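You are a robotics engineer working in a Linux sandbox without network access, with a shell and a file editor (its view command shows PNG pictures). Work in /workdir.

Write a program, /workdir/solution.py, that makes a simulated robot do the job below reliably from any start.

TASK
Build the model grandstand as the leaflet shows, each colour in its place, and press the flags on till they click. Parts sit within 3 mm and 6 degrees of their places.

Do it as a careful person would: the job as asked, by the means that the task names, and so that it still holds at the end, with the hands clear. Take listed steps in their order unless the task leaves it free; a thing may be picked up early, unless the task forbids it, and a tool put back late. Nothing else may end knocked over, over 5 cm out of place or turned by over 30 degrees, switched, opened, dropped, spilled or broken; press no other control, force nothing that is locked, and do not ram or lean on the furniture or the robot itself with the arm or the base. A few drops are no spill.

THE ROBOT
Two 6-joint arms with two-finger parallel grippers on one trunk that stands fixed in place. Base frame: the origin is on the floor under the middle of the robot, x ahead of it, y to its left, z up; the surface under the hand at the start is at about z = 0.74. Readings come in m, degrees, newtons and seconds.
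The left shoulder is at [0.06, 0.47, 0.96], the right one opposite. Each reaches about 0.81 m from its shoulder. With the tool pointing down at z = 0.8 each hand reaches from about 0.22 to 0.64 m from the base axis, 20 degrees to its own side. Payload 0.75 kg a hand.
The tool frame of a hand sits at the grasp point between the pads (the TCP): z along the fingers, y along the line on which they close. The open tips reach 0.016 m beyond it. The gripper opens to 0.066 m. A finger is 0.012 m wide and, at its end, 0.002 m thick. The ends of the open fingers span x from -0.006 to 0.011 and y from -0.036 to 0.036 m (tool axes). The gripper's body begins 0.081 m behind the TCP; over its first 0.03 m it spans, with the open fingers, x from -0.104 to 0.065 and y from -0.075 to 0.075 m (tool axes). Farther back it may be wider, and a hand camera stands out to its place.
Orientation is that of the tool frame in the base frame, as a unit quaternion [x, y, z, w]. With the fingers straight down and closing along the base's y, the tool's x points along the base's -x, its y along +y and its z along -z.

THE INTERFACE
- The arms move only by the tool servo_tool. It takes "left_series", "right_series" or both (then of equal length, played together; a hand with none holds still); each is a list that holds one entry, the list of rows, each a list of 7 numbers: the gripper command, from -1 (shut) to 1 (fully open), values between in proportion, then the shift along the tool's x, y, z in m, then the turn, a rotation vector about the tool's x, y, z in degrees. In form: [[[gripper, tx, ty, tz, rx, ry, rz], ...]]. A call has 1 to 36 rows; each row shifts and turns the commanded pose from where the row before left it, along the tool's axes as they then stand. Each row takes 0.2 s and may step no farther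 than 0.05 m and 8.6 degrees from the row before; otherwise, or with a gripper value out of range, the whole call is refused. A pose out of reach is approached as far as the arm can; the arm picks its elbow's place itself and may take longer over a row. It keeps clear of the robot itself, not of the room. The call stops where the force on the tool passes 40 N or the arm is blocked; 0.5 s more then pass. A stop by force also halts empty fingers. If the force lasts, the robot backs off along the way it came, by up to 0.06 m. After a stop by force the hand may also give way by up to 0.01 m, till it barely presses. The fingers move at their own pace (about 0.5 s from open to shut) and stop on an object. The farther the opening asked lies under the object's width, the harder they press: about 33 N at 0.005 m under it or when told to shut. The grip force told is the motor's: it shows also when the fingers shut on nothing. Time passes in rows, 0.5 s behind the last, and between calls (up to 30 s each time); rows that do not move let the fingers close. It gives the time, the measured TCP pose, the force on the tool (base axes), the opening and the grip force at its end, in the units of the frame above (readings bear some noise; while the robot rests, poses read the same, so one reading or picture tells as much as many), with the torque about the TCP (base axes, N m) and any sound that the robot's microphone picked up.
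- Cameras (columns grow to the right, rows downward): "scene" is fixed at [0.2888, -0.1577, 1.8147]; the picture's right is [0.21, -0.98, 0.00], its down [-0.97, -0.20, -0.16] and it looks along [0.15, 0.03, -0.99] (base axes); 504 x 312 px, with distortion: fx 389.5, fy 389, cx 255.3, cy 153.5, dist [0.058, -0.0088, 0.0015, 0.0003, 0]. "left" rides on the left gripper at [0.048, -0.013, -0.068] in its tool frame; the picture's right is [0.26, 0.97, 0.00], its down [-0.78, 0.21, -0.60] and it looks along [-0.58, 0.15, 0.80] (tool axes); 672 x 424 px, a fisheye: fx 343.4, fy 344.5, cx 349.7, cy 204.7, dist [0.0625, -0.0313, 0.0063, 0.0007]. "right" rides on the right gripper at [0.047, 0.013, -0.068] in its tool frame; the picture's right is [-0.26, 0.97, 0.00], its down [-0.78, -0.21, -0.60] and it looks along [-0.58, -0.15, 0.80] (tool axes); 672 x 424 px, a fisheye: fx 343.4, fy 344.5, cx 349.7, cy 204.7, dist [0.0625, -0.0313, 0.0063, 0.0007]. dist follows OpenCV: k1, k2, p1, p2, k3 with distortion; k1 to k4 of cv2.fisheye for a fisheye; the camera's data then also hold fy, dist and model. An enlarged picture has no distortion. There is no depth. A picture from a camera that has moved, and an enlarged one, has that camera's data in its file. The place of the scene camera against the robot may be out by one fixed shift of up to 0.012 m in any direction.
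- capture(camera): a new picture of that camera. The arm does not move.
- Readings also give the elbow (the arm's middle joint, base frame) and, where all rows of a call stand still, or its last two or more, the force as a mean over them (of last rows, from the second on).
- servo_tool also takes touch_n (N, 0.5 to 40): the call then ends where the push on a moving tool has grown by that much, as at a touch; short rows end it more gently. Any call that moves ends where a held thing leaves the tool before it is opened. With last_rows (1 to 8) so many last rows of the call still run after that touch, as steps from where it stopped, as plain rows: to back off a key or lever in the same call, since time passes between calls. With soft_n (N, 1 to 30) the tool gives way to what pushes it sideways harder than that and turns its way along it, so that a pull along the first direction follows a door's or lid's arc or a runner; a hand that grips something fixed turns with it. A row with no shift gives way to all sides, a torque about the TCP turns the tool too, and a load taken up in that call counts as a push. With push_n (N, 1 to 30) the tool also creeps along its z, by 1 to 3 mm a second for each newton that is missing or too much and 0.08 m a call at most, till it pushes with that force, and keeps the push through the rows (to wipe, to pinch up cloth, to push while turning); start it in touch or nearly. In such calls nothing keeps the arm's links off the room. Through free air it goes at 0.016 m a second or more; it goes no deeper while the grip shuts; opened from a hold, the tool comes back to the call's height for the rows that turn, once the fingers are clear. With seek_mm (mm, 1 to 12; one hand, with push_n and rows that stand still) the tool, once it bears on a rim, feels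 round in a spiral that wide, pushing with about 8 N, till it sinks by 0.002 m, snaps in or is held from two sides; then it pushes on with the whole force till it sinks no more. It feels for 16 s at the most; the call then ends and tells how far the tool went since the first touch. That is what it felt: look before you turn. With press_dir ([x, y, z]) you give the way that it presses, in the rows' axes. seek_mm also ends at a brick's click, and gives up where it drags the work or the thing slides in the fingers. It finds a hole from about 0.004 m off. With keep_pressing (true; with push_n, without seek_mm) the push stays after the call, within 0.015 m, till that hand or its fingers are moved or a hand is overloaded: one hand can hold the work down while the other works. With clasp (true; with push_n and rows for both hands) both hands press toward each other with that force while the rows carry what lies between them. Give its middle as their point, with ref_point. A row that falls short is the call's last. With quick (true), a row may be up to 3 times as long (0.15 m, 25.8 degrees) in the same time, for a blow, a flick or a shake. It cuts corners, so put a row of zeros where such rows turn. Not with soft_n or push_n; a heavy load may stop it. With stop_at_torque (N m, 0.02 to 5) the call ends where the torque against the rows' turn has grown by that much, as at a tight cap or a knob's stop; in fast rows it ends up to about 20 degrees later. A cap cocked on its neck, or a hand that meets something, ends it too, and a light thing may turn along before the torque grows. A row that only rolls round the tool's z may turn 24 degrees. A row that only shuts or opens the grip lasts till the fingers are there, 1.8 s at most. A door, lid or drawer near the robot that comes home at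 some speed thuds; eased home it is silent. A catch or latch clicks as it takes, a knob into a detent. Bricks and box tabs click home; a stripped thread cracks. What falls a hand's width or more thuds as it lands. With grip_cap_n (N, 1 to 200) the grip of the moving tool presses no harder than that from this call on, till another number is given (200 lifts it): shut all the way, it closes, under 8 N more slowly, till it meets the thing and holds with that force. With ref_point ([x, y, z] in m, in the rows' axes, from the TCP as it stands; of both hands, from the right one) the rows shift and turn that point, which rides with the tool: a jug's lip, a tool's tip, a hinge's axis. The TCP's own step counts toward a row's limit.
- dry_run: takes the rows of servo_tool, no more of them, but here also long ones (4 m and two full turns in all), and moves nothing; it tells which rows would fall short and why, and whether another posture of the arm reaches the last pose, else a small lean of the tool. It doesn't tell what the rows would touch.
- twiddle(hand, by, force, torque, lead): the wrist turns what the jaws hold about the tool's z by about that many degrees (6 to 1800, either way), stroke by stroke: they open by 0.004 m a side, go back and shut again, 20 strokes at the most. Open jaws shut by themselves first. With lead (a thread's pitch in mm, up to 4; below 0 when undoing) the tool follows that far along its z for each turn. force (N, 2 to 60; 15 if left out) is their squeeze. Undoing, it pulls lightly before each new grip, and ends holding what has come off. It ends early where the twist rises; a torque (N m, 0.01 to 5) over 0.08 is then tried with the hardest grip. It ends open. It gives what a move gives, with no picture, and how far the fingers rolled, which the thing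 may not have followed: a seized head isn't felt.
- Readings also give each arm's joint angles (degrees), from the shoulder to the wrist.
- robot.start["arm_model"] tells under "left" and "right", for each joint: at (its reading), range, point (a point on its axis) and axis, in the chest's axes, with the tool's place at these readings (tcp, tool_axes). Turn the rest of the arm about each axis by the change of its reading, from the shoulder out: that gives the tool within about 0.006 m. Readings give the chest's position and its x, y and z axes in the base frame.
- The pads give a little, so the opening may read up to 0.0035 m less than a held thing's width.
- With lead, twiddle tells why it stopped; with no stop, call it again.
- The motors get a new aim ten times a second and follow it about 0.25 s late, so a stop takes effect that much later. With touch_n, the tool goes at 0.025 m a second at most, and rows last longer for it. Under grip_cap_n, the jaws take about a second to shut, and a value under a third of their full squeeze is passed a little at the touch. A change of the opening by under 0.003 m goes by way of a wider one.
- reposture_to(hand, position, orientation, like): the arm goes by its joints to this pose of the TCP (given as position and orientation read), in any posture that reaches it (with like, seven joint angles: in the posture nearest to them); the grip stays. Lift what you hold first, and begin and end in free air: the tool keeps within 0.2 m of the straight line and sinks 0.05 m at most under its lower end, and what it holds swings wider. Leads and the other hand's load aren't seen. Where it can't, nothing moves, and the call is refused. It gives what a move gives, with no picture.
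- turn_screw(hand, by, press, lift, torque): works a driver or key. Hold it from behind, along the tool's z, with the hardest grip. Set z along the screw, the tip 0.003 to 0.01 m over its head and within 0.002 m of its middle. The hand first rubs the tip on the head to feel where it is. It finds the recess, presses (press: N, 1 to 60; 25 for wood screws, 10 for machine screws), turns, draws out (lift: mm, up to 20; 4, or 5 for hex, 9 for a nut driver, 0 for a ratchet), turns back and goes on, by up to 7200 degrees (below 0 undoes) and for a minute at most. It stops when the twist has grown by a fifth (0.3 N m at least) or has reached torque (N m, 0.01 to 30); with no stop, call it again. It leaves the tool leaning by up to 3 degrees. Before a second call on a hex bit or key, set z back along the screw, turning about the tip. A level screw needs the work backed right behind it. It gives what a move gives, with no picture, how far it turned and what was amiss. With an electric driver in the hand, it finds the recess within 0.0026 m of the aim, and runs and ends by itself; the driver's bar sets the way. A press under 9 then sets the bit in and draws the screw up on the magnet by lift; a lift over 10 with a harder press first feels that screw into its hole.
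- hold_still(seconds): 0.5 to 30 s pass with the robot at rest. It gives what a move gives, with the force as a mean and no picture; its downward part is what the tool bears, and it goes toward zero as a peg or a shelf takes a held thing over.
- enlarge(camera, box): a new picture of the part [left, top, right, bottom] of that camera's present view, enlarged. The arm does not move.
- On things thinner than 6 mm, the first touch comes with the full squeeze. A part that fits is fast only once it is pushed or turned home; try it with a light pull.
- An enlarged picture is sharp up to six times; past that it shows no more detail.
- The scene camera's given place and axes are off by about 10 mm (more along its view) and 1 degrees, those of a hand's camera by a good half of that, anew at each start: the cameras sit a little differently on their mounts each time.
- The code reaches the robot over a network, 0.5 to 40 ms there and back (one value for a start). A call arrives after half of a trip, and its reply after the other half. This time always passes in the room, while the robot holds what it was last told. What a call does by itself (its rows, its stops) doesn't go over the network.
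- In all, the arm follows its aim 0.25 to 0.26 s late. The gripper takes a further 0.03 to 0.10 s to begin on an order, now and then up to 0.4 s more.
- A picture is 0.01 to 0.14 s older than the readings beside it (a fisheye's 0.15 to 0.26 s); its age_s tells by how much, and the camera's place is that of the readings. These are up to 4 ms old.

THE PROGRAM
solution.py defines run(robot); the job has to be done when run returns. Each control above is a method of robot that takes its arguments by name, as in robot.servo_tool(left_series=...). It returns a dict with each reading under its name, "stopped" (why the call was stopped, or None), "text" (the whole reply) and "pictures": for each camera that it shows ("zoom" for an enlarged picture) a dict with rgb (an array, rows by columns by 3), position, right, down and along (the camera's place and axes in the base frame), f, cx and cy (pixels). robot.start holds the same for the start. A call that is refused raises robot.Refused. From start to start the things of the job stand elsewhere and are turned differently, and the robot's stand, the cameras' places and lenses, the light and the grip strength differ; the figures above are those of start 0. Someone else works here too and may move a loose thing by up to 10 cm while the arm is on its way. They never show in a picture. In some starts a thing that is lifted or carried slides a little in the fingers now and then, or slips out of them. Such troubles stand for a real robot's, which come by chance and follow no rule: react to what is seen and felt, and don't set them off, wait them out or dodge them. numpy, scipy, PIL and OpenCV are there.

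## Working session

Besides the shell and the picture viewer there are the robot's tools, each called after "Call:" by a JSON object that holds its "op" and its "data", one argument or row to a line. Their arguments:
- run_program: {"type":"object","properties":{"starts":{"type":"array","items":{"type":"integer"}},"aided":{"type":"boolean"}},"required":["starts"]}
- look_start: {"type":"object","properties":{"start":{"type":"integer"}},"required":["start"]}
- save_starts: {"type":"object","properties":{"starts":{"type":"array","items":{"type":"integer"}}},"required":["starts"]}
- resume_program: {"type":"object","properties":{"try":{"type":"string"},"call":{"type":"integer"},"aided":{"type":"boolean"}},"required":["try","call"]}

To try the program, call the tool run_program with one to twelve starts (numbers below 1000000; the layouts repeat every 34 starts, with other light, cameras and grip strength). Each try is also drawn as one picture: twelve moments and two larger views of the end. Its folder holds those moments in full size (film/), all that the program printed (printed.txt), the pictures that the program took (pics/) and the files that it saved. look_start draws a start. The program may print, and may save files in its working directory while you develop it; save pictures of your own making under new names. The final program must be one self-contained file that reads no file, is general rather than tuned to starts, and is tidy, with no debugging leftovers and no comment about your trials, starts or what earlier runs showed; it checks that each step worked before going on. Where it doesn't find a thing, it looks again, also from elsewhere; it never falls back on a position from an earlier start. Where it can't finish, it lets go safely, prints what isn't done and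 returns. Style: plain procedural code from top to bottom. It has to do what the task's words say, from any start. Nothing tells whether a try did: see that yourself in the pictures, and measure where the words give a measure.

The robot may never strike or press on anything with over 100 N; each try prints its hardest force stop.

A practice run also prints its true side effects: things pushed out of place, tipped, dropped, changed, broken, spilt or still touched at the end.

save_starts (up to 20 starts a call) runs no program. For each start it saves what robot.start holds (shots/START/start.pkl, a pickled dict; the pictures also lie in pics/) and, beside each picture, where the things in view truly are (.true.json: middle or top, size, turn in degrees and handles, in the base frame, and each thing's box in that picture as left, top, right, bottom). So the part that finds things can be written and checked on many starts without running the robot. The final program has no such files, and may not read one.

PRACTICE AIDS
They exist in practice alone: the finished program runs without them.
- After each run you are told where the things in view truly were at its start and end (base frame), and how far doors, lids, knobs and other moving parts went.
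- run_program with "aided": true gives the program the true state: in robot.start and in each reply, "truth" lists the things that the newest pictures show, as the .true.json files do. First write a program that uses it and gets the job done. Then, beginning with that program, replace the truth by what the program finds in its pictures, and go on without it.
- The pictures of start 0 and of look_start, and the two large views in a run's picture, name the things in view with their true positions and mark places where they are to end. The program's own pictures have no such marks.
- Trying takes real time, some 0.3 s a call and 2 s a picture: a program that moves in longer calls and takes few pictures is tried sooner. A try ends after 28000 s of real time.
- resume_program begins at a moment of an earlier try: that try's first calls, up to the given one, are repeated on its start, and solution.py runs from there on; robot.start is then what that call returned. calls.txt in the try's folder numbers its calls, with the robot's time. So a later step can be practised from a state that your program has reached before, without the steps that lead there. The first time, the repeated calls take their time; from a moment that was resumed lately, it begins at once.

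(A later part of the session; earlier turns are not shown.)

View /workdir/runs/024_start14/film.png

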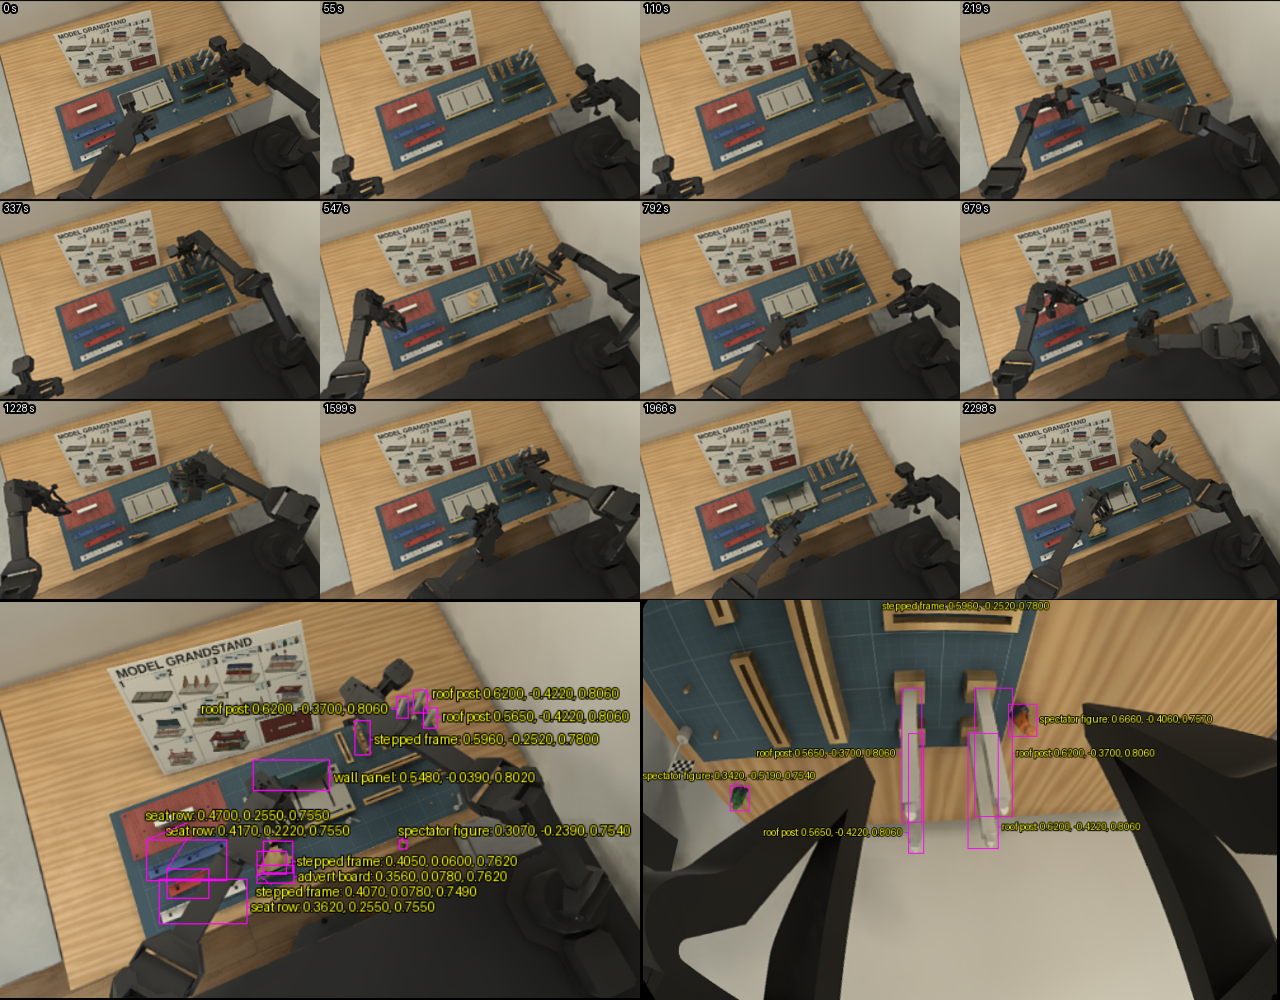

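```bash
cd /workdir && ./mk.sh dev && wc -l solution.py src/*.py && cat mk.sh && cat dev/z_log.py && ls runs | tail -12
```

```text
2446 solution.py
  2446 solution.py
   274 src/a_geom.py
   164 src/b_fit.py
    99 src/c_arm.py
   174 src/d_parts.py
   270 src/e_world.py
   131 src/f_room.py
   105 src/g_move.py
   240 src/h_find.py
   191 src/h_hunt.py
   249 src/i_plan.py
   394 src/j_job.py
  4737 total
#!/bin/sh
# mk.sh            -> final file;  mk.sh dev [experiment] -> with logging
cd /workdir
if [ "$1" = dev ]; then cat src/*.py dev/z_log.py $2 > solution.py; else cat src/*.py > solution.py; fi
python -c "import ast;ast.parse(open('/workdir/solution.py').read())" && wc -l solution.py


# ======== development logging
import pickle, time, traceback, os
_print = print
np.set_printoptions(precision=2, suppress=True, linewidth=200)
DEV = dict(calls=0, obs=[], moves=[], out=None, t=0.0, world=None, t0=time.process_time())


def log(*a):
    _print('%4d %6.1f' % (DEV['calls'], DEV['t']), *a, file=DEV['out'], flush=True)


def tw(T):
    return twist_of(T) * np.r_[[1000] * 3, [57.3] * 3]


class Cap(Exception):
    pass


class Spy:
    def __init__(self, robot):
        self.robot, self.start = robot, robot.start
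        self.Refused = robot.Refused

    def __getattr__(self, name):
        def call(**k):
            if DEV['calls'] > DEV.get('cap', 1350):
                raise Cap()
            r = getattr(self.robot, name)(**k)
            DEV['calls'] += 1
            DEV['t'] = r.get('t', DEV['t']) or DEV['t']
            for p in (r.get('pictures') or {}).values():
                p['index'] = DEV['calls']
            if name == 'servo_tool':
                n = [x for x in k if x.endswith('series')][0][:-7]
                DEV['moves'].append((DEV['calls'], n, len(k[n + '_series'][0]), r[n + '_position'], r[n + '_ft_force'], r[n + '_width'], r['text']))
                words = [l for l in r['text'].split('\n') if not l.startswith(('left_', 'right_', 't:', 'chest')) and 'allow a turn' not in l]
                if r['stopped'] or any(w in r['text'] for w in ('heard', 'short')):
                    log('REPLY', n, r['stopped'], ' | '.join(words)[:300])
            return r
        return call


def state(world, full=False):
    keys = ('local', 'known', 'built', 'errors', 'lag', 'lag doubt', 'grip', 'width', 'joints', 'reading', 'command', 'white', 'gain', 'clicked', 'steps', 'goal')
    idx = lambda t: None if t is None else [t is o for o in world['things']].index(True)
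    out = [dict({k: (t[k].copy() if k == 'lag doubt' else t[k]) for k in keys if k in t and (full or k != 'gain')}, parent=idx(t['parent']), **({'held': idx(t['held'])} if 'held' in t else {})) for t in world['things']]
    return out, world['cov'].astype(np.float64 if full else np.float32) if full else None


def restore(world, st):
    for t, s in zip(world['things'], st[0]):
        t.update(s)
        for k in ('parent', 'held'):
            if k in s:
                t[k] = None if s[k] is None else world['things'][s[k]]
    if st[1] is not None:
        world['cov'] = st[1].astype(float)


def wrap(name, after=None, before=None):
    f = globals()[name]

    def g(*a, **k):
        if before: before(*a, **k)
        r = f(*a, **k)
        if after: after(r, *a, **k)
        return r
    globals()[name] = g


def _match(r, world, thing, pic, around=None):
    d = tw(inv(place(thing)) @ r['pose'])
    log('  fit', pic.get('index'), 'LR'[pic['camera'] is world['arms'][1]['camera']], thing['name'], 'score %.2f n %d strain %.1f' % (r['score'], r['count'], r['strain']), 'd', d, 'sd', np.sqrt(np.diag(r['cov'])) * np.r_[[1000] * 3, [57.3] * 3])
    DEV['obs'].append(dict(index=pic.get('index'), arm=int(pic['camera'] is world['arms'][1]['camera']), thing=thing['name'], pose=r['pose'], prior=r['prior'], score=r['score'], state=state(world)))


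def _pic(r, world, arm, *a, **k):
    DEV['obs'].append(dict(index=r.get('index'), arm=int(arm is world['arms'][1]), thing=None, state=state(world, DEV.get('full'))))


def _pin(r, world, pic, part, spot, reach):
    log('pin', pic['index'], part['name'], r, np.round(spot * 1000), tw(part['local']) if r else '')
    DEV['obs'].append(dict(index=pic['index'], pin=part['name'], spot=spot, ok=r, thing=None, state=state(world)))


wrap('match', _match)
wrap('take_picture', _pic)
wrap('pin_down', _pin)
wrap('make_world', lambda r, robot: DEV.update(world=r))
wrap('observe_fingers', lambda r, world, arm, pic: log('fingers', arm['name'], r, arm['camera']['local'][:3, 3] * 1000))
_run = globals().get('run')


def finish():
    pickle.dump(DEV.get('drives'), open('drives.pkl', 'wb'))
    pickle.dump((DEV['obs'], DEV['moves'], state(DEV['world'], True), {k: v for k, v in DEV['start'].items()}), open('data.pkl', 'wb'))
    log('cpu %.0f' % (time.process_time() - DEV['t0']))


def run(robot):
    DEV['out'] = open('log.txt', 'w'); DEV['full'] = True
    DEV['start'] = {k: ({c: {a: b for a, b in p.items()} for c, p in v.items()} if k == 'pictures' else v) for k, v in robot.start.items()}
    try:
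        globals().get('experiment', _run)(Spy(robot))
    except Exception:
        _print(traceback.format_exc()[-200:])
        log(traceback.format_exc())
    finish()


def _step(r, world, part, good, kinds=None):
    if 'grasp' not in r:
        return log('PLAN', part['name'], 'NONE')
    g = r['grasp']
    z = (place(part) @ g['G'])[:3, 2]
    log('PLAN', part['name'], r['arm']['name'], '%.1f' % r['cost'], 'pad', moved(g['G'], PAD) * 1000, 'w %.1f' % (g['width'] * 1000), 'tilt %d az %d' % (np.degrees(np.arccos(-z[2])), np.degrees(np.arctan2(z[1], z[0]))), r['kind'], '' if r['kind'] == 'build' else np.round(tw(r['spot'])), 'SLANT' if g['width'] != g['narrow'] else '')


def _off(r, part, goal):
    log('   off', part['name'], tw(inv(goal) @ inv(place(part['support'])) @ place(part)))


def _drive(r, world, arm, Ts, free=True):
    DEV.setdefault('drives', []).append(dict(call=DEV['calls'], arm=arm['name'], q0=DEV['q0'], path=readings_for(arm, Ts), cmd=joints_for(arm, arm['command'])[0], q=arm['joints'], lag=DEV['lag0'], free=free, held=arm['held'] and arm['held']['name'], F=r[arm['name'] + '_ft_force'], M=r[arm['name'] + '_ft_torque']))
    log('   drive', arm['name'][0], len(Ts), 'free' if free else 'CONTACT', 'miss', (place(arm['hand'])[:3, 3] - Ts[-1][:3, 3]) * 1000, '%.2f' % norm(turn_of(inv(Ts[-1]) @ place(arm['hand']))), 'F', np.array(r[arm['name'] + '_ft_force']), 'w %.1f' % (arm['width'] * 1000))


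def snap(world, part):
    DEV['obs'].append(dict(index=DEV['calls'], step=part['name'], thing=None, pin=None, state=state(world, True), grasps=[a.get('grasp') for a in world['arms']]))
    log('STEP', part['name'])


wrap('plan', _step)
wrap('off_goal', _off)
wrap('drive', _drive, lambda world, arm, *a, **k: DEV.update(q0=arm['joints'], lag0=arm['lag']))
wrap('next_step', None, snap)
wrap('set_fingers', lambda r, world, arm, width: log('   fingers', arm['name'][0], '%.1f -> %.1f' % (width * 1000, arm['width'] * 1000)))
wrap('shows_paint', lambda r, world, pic, part: r or log('   NO PAINT', part['name']))
wrap('need', None, lambda c, t: c or log('TROUBLE', t))
wrap('hunt', lambda r, world, part, c: log('HUNT', part['name'], r, tw(part['local']) if r else ''), lambda world, part, c: log('hunting', part['name'], c * 1000))
wrap('review', None, lambda world: log('REVIEW'))
wrap('put_aside', None, lambda world, arm: log('ASIDE'))
wrap('confirm', lambda r, world, arms, part, goal: r or log('NOT CONFIRMED', part['name']))


def print(*a, **k):
    if a and isinstance(a[0], Exception) and not isinstance(a[0], RuntimeError):
        log('BUG', traceback.format_exc())
    key = str(a[0])[:90]
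    if key not in DEV.setdefault('said', []):
        DEV['said'].append(key)
        _print(key)
023_start13
023_start14
023_start3
023_start4
023_start5
023_start9
024_start0
024_start13
024_start14
024_start3
024_start4
024_start6
```

```bash
cd /workdir && cat src/j_job.py
```

```text
# ---------------------------------------------------------------- taking and leaving parts

def about_pad(part, shift_mm, turn_deg):
    """The covariance of a held part's twist, from standard deviations at the pads, in the tool's axes."""
    return spread_about(inv(part["local"]) @ pose(PAD), shift_mm, turn_deg)


def middle_of(part):
    return moved(place(part), part["shape"]["middle"])


def shows_paint(world, pic, part):
    """Whether the part's paint shows where the part is believed to be, as far as that place can be seen."""
    _, camera, blockers = view_of(world, pic, part)
    own = [s for s, paint in zip(part["shape"]["bulk"], part["shape"]["paints"]) if paint == "own"]
    points = moved(place(part), np.concatenate([s["middle"] + k * (s["corners"] - s["middle"]) for s in own for k in (0.3, 0.6)]))
    uv = to_pixels(pic, moved(inv(camera), points))
    uv = uv[in_picture(pic, uv, 2) & ~shaded(blockers, camera[:3, 3], points, 1 * MM)]
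    return len(uv) < 5 or (paint_maps(tints(sample(smooth(pic), uv[None])), pic["camera"], [part["paint"]]) > 0).mean() > 0.25


def inspect(world, arms, part, doubt, point=None, half=None):
    """Measures the kit, the part's support and the part in new pictures by the arms' cameras.
    Gives whether the part is there, or None where too little of its place shows."""
    pics = [take_picture(world, arm, point, half) for arm in arms]
    for pic in pics:
        observe_kit(world, pic)
    if part["support"] is not world["kit"] and part["support"]["built"]:
        observe(world, part["support"], pics)
    score = observe(world, part, pics, doubt)
    if score is not None:
        return bool(score > 0.62 or score > 0.42 and any(shows_paint(world, pic, part) for pic in pics))


def check_load(world, arms, part):
    """Measures how the part sits in the fingers, even if it has slid far."""
    for doubt in (about_pad(part, 4, 8), about_pad(part, (7, 1, 7), (6, 25, 6))):
        if inspect(world, arms, part, doubt, middle_of(part), 0.02 + 1.1 * part["shape"]["radius"]) is not False:
            return
    need(False, f"the {part['name']} has shifted in the fingers")


def stand_off(world, arm, T):
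    """The nearest pose above or behind a tool pose that leaves room for the errors of a long move."""
    steps = np.array(list(itertools.product((0, 0.015, 0.03), (0, 0.01, 0.02, 0.035, 0.05))))
    Ts = np.array([raised(T @ pose((0, 0, -back)), height) for back, height in steps])
    room = clearance(arm_clouds(arm, Ts, arm["width"], arm["held"]), surroundings(world, arm, arm["held"]))
    return Ts[np.argmax(room.clip(None, 0.014) - steps @ (0.1, 0.05) - (joints_for(arm, Ts)[1] < 0))]


def opening(world, T, grasp, width):
    """How wide the fingers may open round a grasp at the tool pose T: the wider the better, if nothing is near."""
    Ts = np.array([T @ pose((0, 0, -share * grasp["back"])) for share in (0, 0.3, 0.6, 1)])
    near = [s for s in obstacles(world) + [s for arm in world["arms"] if arm["held"] for s in gripper_solids(place(arm["hand"]), arm["width"])]
            if norm(s["middle"] - T[:3, 3]) < s["radius"] + 0.12]
    widths = np.minimum(width + 2 * np.array([GAP, 6 * MM, 8 * MM, 10 * MM]), OPEN)
    room = np.array([clearance(hand_clouds(np.tile(Ts, (4, 1, 1)), widths.repeat(4)), [s]).reshape(4, 4).min(1) for s in near])
    return widths[(room > np.minimum(room[:, :1] - 0.3 * MM, 7 * MM)).all(0)].max()


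def let_go(world, arm, T=None):
    """Takes the load off the arm, keeping the pads where the tool pose T puts them, opens the fingers a little
    and draws them back."""
    part, grasp = arm["held"], arm["grasp"]
    drive(world, arm, place(arm["hand"])[None], False)
    if T is not None:
        settle(world, arm, T, 0.6, 5)
    arm["held"] = None
    if arm["grip"] == -1:
        set_fingers(world, arm, opening(world, place(arm["hand"]), grasp, max(grasp["width"], arm["width"])))
    if part and part["parent"] is arm["hand"]:
        attach(world, part, world["kit"])
    arm["grasp"] = None
    slide(world, arm, place(arm["hand"]) @ pose((0, 0, -grasp["back"])), 0.006)


def take(world, arm, part, grasp):
    """Grips a part that lies, stands or is held out by the other hand, and brings it clear."""
    other, shape, G = other_arm(world, arm), part["shape"], grasp["G"]
    wide = opening(world, place(part) @ G, grasp, grasp["width"])
    behind, doubt = G @ pose((0, 0, -grasp["back"])), spread_about(pose(shape["middle"]), 3, 4)
    world["tried"] = part["failed"], G

    def expect(condition, trouble):
        if not condition and not other["held"]:
            lose(world, part)
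        need(condition, trouble)

    if not other["held"]:
        go_home(world, other)
    if wide > arm["width"] and clearance(hand_clouds(place(arm["hand"])[None], wide), obstacles(world))[0] < 4 * MM:
        go_home(world, arm)
    set_fingers(world, arm, wide)
    travel(world, arm, stand_off(world, arm, place(part) @ behind))
    there = inspect(world, [arm], part, doubt)
    if shape["frail"]:
        there = inspect(world, [arm], part, doubt, middle_of(part), 0.04)
    expect(there is not False, f"the {part['name']} is no longer where it was")
    arm["grasp"] = grasp
    slide(world, arm, place(part) @ behind)
    settle(world, arm, place(part) @ behind, 1.5, 4)
    slide(world, arm, place(part) @ G @ pose((0, 0, -1 * MM)), 0.006)
    inspect(world, [arm], part, None, moved(place(arm["hand"]), PAD), 0.045)
    settle(world, arm, place(part) @ G, 0.7, 1.2)
    off = twist_of(inv(G @ pose(PAD)) @ inv(place(part)) @ place(arm["hand"]) @ pose(PAD))
    need(norm(off[:3]) < 3 * MM, f"the fingers don't get to the {part['name']}")
    set_fingers(world, arm, 0.0)
    expect(0.6 * grasp["narrow"] - 1 * MM < arm["width"] < grasp["width"] + 4 * MM, f"the fingers missed the {part['name']}")
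    if arm["width"] + 1.5 * MM < (grasp["width"] + grasp["narrow"]) / 2:
        G = grasp["square"]
    arm["held"] = part
    part["local"] = inv(G @ pose(PAD) @ from_twist(off * (1, 0, 1, 0.5, 1, 0)) @ pose(-PAD))
    assume(world, part, arm["hand"], part["local"], about_pad(part, (1, 0.4, 1), (1.5, 2.5, 1)))
    if other["held"]:
        let_go(world, other)
        go_home(world, other)
    else:
        slide(world, arm, raised(place(arm["hand"]), lift_of(part) + 4 * MM), 0.006, False)
    check_load(world, [arm], part)


def carry(world, arm, T):
    """Takes the held part to a pose, or a little off it where room is scarce."""
    go_home(world, other_arm(world, arm))
    travel(world, arm, stand_off(world, arm, T @ inv(arm["held"]["local"])))
    loosen(world, arm["held"], about_pad(arm["held"], 0.3, 0.5))


def set_down(world, arm, spot):
    """Rests the held part on a clear spot."""
    part = arm["held"]
    local = inv(place(world["kit"])) @ spot
    carry(world, arm, raised(spot, 20 * MM))
    for height, step in ((5 * MM, 0.005), (-2 * MM, 0.002)):
        inspect(world, [arm], part, about_pad(part, 4, 8))
        slide(world, arm, raised(place(world["kit"]) @ local, height) @ inv(part["local"]), step, height > 0)
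    let_go(world, arm)
    assume(world, part, world["kit"], local, spread_about(poses(local[:3, :3].T, part["shape"]["middle"]), (2, 2, 0.5), (1, 1, 2)))


def put_aside(world, arm):
    """Lets the held part go just above the mat, in whatever way brings it lowest."""
    part, kit, solids = arm["held"], place(world["kit"]), obstacles(world, arm["held"])
    R = np.concatenate([about(2, np.arange(0, 360, 45.0)) @ about(1, 180.0 - tilt) @ about(2, roll)
                        for tilt in (0, 30, 55) for roll in (0.0, 90.0, 180.0, 270.0)])
    Ts = (poses(R, moved(kit, MAT_SPOTS[::3])[:, None]) @ pose(-moved(part["local"], part["shape"]["middle"]))).reshape(-1, 4, 4)
    Ts = Ts[joints_for(arm, raised(Ts, 0.03))[1] > 8]
    lowest = np.min([cloud[..., 2].min(1) - pad for cloud, pad in arm_clouds(arm, Ts, arm["width"], part)], 0)
    heights = kit[2, 3] + (MAT + 3) * MM - lowest
    Ts = raised(Ts, heights)
    room = clearance(arm_clouds(arm, Ts, OPEN, part), standing(world, solids))
    T = Ts[np.argmin(heights - room + (joints_for(arm, Ts)[1] < 3) + 0.01 * Ts[:, 2, 2])]
    carry(world, arm, raised(T, 20 * MM) @ part["local"])
    slide(world, arm, T, 0.004, False)
    let_go(world, arm)
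    lose(world, part)


# ---------------------------------------------------------------- putting parts in

def off_goal(part, goal):
    """By how much each of the part's feet lies off its place, and by how many degrees it is turned."""
    feet, T = part["shape"]["feet"], inv(place(part["support"])) @ place(part)
    return moved(T, feet) - moved(goal, feet), norm(turn_of(inv(goal) @ T))


def sits_right(part, goal):
    """Whether a part is down in its place and, while that can well be mended, also doesn't lean."""
    off, turn = off_goal(part, goal)
    lean = norm(moved(inv(goal) @ inv(place(part["support"])) @ place(part), UP * part["shape"]["middle"]) - off.mean(0) - UP * part["shape"]["middle"])
    upright = lean < 1.6 * MM or part["steps"] > 4
    return np.abs(off[:, 2]).max() < 1.9 * MM and np.linalg.norm(off, axis=1).max() < 2.6 * MM and turn < 5 and upright


def confirm(world, arms, part, goal):
    """Whether a part sits in its place, as the arms' cameras see it or else from other sides."""
    shape, sights = part["shape"], []
    for _ in range(3):
        if sights or not arms:
            assume(world, part, part["support"], goal, SNUG)
            points = moved(place(part), shape["skin"][thinned(np.arange(len(shape["skin"])), 30)[0]])
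            arms = [arm for arm in world["arms"] if go_and_see(world, arm, points, 0.14 + shape["radius"], (35, 20, 55), [], sights)]
        loosen(world, part, spread(1, 1.5))
        there = inspect(world, arms, part, spread(3, 6), middle_of(part), 0.03 + 0.8 * shape["radius"])
        if there and sits_right(part, goal):
            return True
        sights += [unit(middle_of(part) - place(arm["camera"])[:3, 3]) for arm in arms]
    attach(world, part, world["kit"])
    if not there or np.linalg.norm(off_goal(part, goal)[0], axis=1).max() > 2.6 * MM:
        lose(world, part)
    return False


def put_in(world, arm, spot):
    """Lines the held part up over a place, with the other camera looking on from the side, and puts it in."""
    part, helper = arm["held"], other_arm(world, arm)
    shape, sink, support = part["shape"], part["shape"]["sink"], part["support"]
    goal = inv(place(support)) @ spot

    def over(height, aside=(0, 0)):
        return place(support) @ pose((*aside, height)) @ goal

    def lower(*stops, step=0.0015, free=False):
        Ts = [place(arm["hand"])] + [over(*stop) @ inv(part["local"]) for stop in stops]
        drive(world, arm, np.concatenate([line(A, B, step) for A, B in zip(Ts, Ts[1:])]), free)
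        if not free:
            loosen(world, arm["hand"], spread(0.7, 0.2))
            loosen(world, part, about_pad(part, 0.5, 1))
            loosen(world, world["kit"], spread((0.2, 0.2, 0), (0, 0, 0.05)))

    def measure():
        inspect(world, watchers, part, about_pad(part, 4, 8), moved(over(sink), (0, 0, 0.008)), 0.03 + 0.8 * shape["radius"])
        return off_goal(part, goal)

    def enters():
        lower((sink + 11 * MM, (-2 * MM, 0)), step=0.005, free=True)
        lower((sink + 7 * MM, (-2 * MM, 0)), (sink + 3.5 * MM,), free=True)
        off, turn = measure()
        if np.abs(off[:, :2]).max() > 1.2 * MM or turn > 2.5:
            lower((sink + 2.5 * MM,), free=True)
        aside = np.zeros(2)
        for depth in np.array([4.5, 5.5, 6, 6.5]) * MM:
            lower((sink + 0.5 * MM, aside), (sink - depth, aside))
            off, turn = measure()
            if off[:, 2].max() < sink - 2.6 * MM and turn < 6:
                return True
            aside = np.clip(aside - 0.6 * off[:, :2].mean(0), -2 * MM, 2 * MM)
        return False

    def goes_home():
        heights = []
        for press in np.array([2, 4, 7, 10, 13]) * MM:
            lower((-press,), step=0.002)
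            heights.append(measure()[0][:, 2].max())
            stuck = len(heights) > 2 and heights[-1] > heights[-3] - 0.5 * MM
            if part["clicked"] if part["clicks"] else heights[-1] < (3 if stuck else 0.8) * MM:
                return True
        return heights[-1] < 3 * MM

    carry(world, arm, over(lift_of(part)))
    points = np.concatenate([moved(over(height), shape["feet"]) for height in (sink + 1 * MM, sink + 12 * MM)])
    lowered = [s for height in (0, sink) for s in arm_solids(world, arm, over(height) @ inv(part["local"]))]
    sight = unit(points.mean(0) - moved(over(sink) @ inv(part["local"]), arm["camera"]["local"][:3, 3]))
    watchers = [arm] + [helper] * go_and_see(world, helper, points, 0.14 + 0.8 * shape["radius"], (30, 20, 42, 55), lowered, [sight])
    check_load(world, watchers, part)
    for last in (False, True):
        if enters() and goes_home() or part["clicked"]:
            break
        lower((lift_of(part),), step=0.005)
        need(not last, f"the {part['name']} doesn't go in")
    let_go(world, arm, over(0) @ inv(part["local"]) if part["shape"]["hold"][0, 2] > 0.05 else None)
    need(confirm(world, watchers, part, goal) or part["clicked"], f"the {part['name']} doesn't sit right")
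    part.update(known=True, built=miss(goal, part["goal"], np.zeros((1, 3))) < 1 * MM)
    assume(world, part, support, part["goal"] if part["built"] else goal, SNUG)


def review(world):
    """Looks the model over from the front; a part that no longer sits in its place is to be built again."""
    built, kit = [part for part in world["parts"] if part["built"] and not part["clicked"]], place(world["kit"])
    points = moved(kit, np.array(list(itertools.product((-50, -20, 20), (-100, -40, 40, 100), (25, 70)))) * MM)
    low = world["parts"][-1]["support"]["built"]
    arms = [arm for arm in world["arms"] if go_and_see(world, arm, points, 0.26, (25, 15, 35) if low else (50, 35, 65))]
    pics = [take_picture(world, arm, points.mean(0), 0.14) for arm in arms]
    for pic in pics:
        observe_kit(world, pic)
    scores = [observe(world, part, pics, spread(3, 6)) for part in built]
    for part, score in zip(built, scores):
        if score is not None and (score < 0.45 or not sits_right(part, part["goal"])):
            part["built"] = confirm(world, [], part, part["goal"])


# ---------------------------------------------------------------- the job

def swap(part, twin):
    """Lets two equal parts change roles."""
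    for key in ("local", "parent", "slot", "known", "hints", "failed"):
        part[key], twin[key] = twin[key], part[key]


def first_plan(world, part):
    """The plan for a part, or for an equal loose one in its stead if that is much easier."""
    twins = [each for each in world["parts"] if each is not part and not each["built"] and each["known"]
             and each["shape"] is part["shape"] and each["paint"] == part["paint"] and part["parent"] is world["kit"]]
    step = plan(world, part, 7) if part["known"] else dict(cost=np.inf)
    for twin in twins:
        if step["cost"] > 12:
            swap(part, twin)
            other = plan(world, part, 7)
            if other["cost"] < step["cost"] - 3:
                step = other
            else:
                swap(part, twin)
    if not part["known"]:
        find_again(world, part)
        step = plan(world, part, 7)
    return step


def in_the_way(world, part):
    """A loose part that keeps the hands from another."""
    near = sorted((each for each in world["parts"] if each is not part and each["known"] and not each["built"]),
                  key=lambda each: np.linalg.norm(moved(place(each), each["shape"]["skin"]) - middle_of(part), axis=1).min())[:4]
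    for count, each in enumerate(near, 1):
        if np.isfinite(plan(dict(world, parts=[one for one in world["parts"] if all(one is not gone for gone in near[:count])]), part, 7)["cost"]):
            return each
    lose(world, part)
    part["steps"] += 3
    need(False, f"no hand can bring the {part['name']} to its place")


def next_step(world, part):
    """Does what comes next to get the part into its place."""
    for arm in world["arms"]:
        if arm["held"] and (arm["held"] is not part or sum(G is arm["grasp"]["G"] for G in part["failed"]) > 1):
            put_aside(world, arm)
    step, kinds = first_plan(world, part), KINDS
    if np.isinf(step["cost"]) and part["parent"] is world["kit"]:
        part, kinds = in_the_way(world, part), ["rest"]
        step = plan(world, part, 0, kinds)
    need(np.isfinite(step["cost"]), f"no hand can move the {part['name']} on")
    arm = step["arm"]
    if not arm["held"]:
        take(world, arm, part, step["grasp"])
        anew = plan(world, part, 12 if step["kind"] == "build" else 0, kinds)
        if np.isfinite(anew["cost"]):
            step = anew
        need(step is anew or miss(part["local"], inv(step["grasp"]["G"]), part["shape"]["corners"]) < 4 * MM,
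             f"the {part['name']} sits badly in the fingers")
    if step["kind"] == "hand":
        carry(world, arm, step["spot"])
        take(world, step["taker"], part, step["regrasp"])
    elif step["kind"] == "rest":
        set_down(world, arm, step["spot"])
    else:
        put_in(world, arm, step["spot"])


def recover(world):
    """After a mishap: notes what the hands have lost, and draws the empty ones back."""
    for arm in world["arms"]:
        part, arm["held"] = arm["held"], None
        if part and arm["width"] > 1 * MM:
            send(world, arm, [], 2)
        if part and part["parent"] is arm["hand"]:
            if arm["width"] > 1 * MM:
                arm["held"] = part
            else:
                lose(world, part)
    for arm in world["arms"]:
        if arm["grasp"] and not arm["held"]:
            let_go(world, arm)


def attempt(world, action, *arguments):
    """Does an action and, if it goes wrong, says so and gets the hands free. Gives whether it went well."""
    for round_number in range(3):
        try:
            if round_number:
                recover(world)
            else:
                action(world, *arguments)
            return round_number == 0
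        except (RuntimeError, ValueError, IndexError, world["robot"].Refused) as trouble:
            print(trouble)
    return False


def next_part(world):
    """The first part, in the leaflet's order, that can be built now. One that has failed often waits for the rest."""
    ready = [part for part in world["parts"] if not part["built"] and part["steps"] < 16 and all(each["built"] for each in part["after"])]
    return min(ready, key=lambda part: part["steps"] // 8, default=None)


def run(robot):
    world = make_world(robot)
    parts, roof = world["parts"], world["parts"][-1]["support"]
    if attempt(world, get_bearings) or attempt(world, get_bearings):
        attempt(world, survey, parts)
        while part := next_part(world):
            part["steps"] += 1
            if not attempt(world, next_step, part):
                list.append(*world["tried"])
            if part["built"] and any(next_part(world) is each for each in (roof, None)):
                attempt(world, review)
    for arm in world["arms"]:
        if arm["held"]:
            attempt(world, put_aside, arm)
    for arm in world["arms"]:
        attempt(world, go_home, arm)
    for part in parts:
        if not part["built"] or part["clicks"] and not part["clicked"]:
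            print(f"not done: the {part['name']} " + ("didn't click" if part["built"] else "is not in its place"))
```

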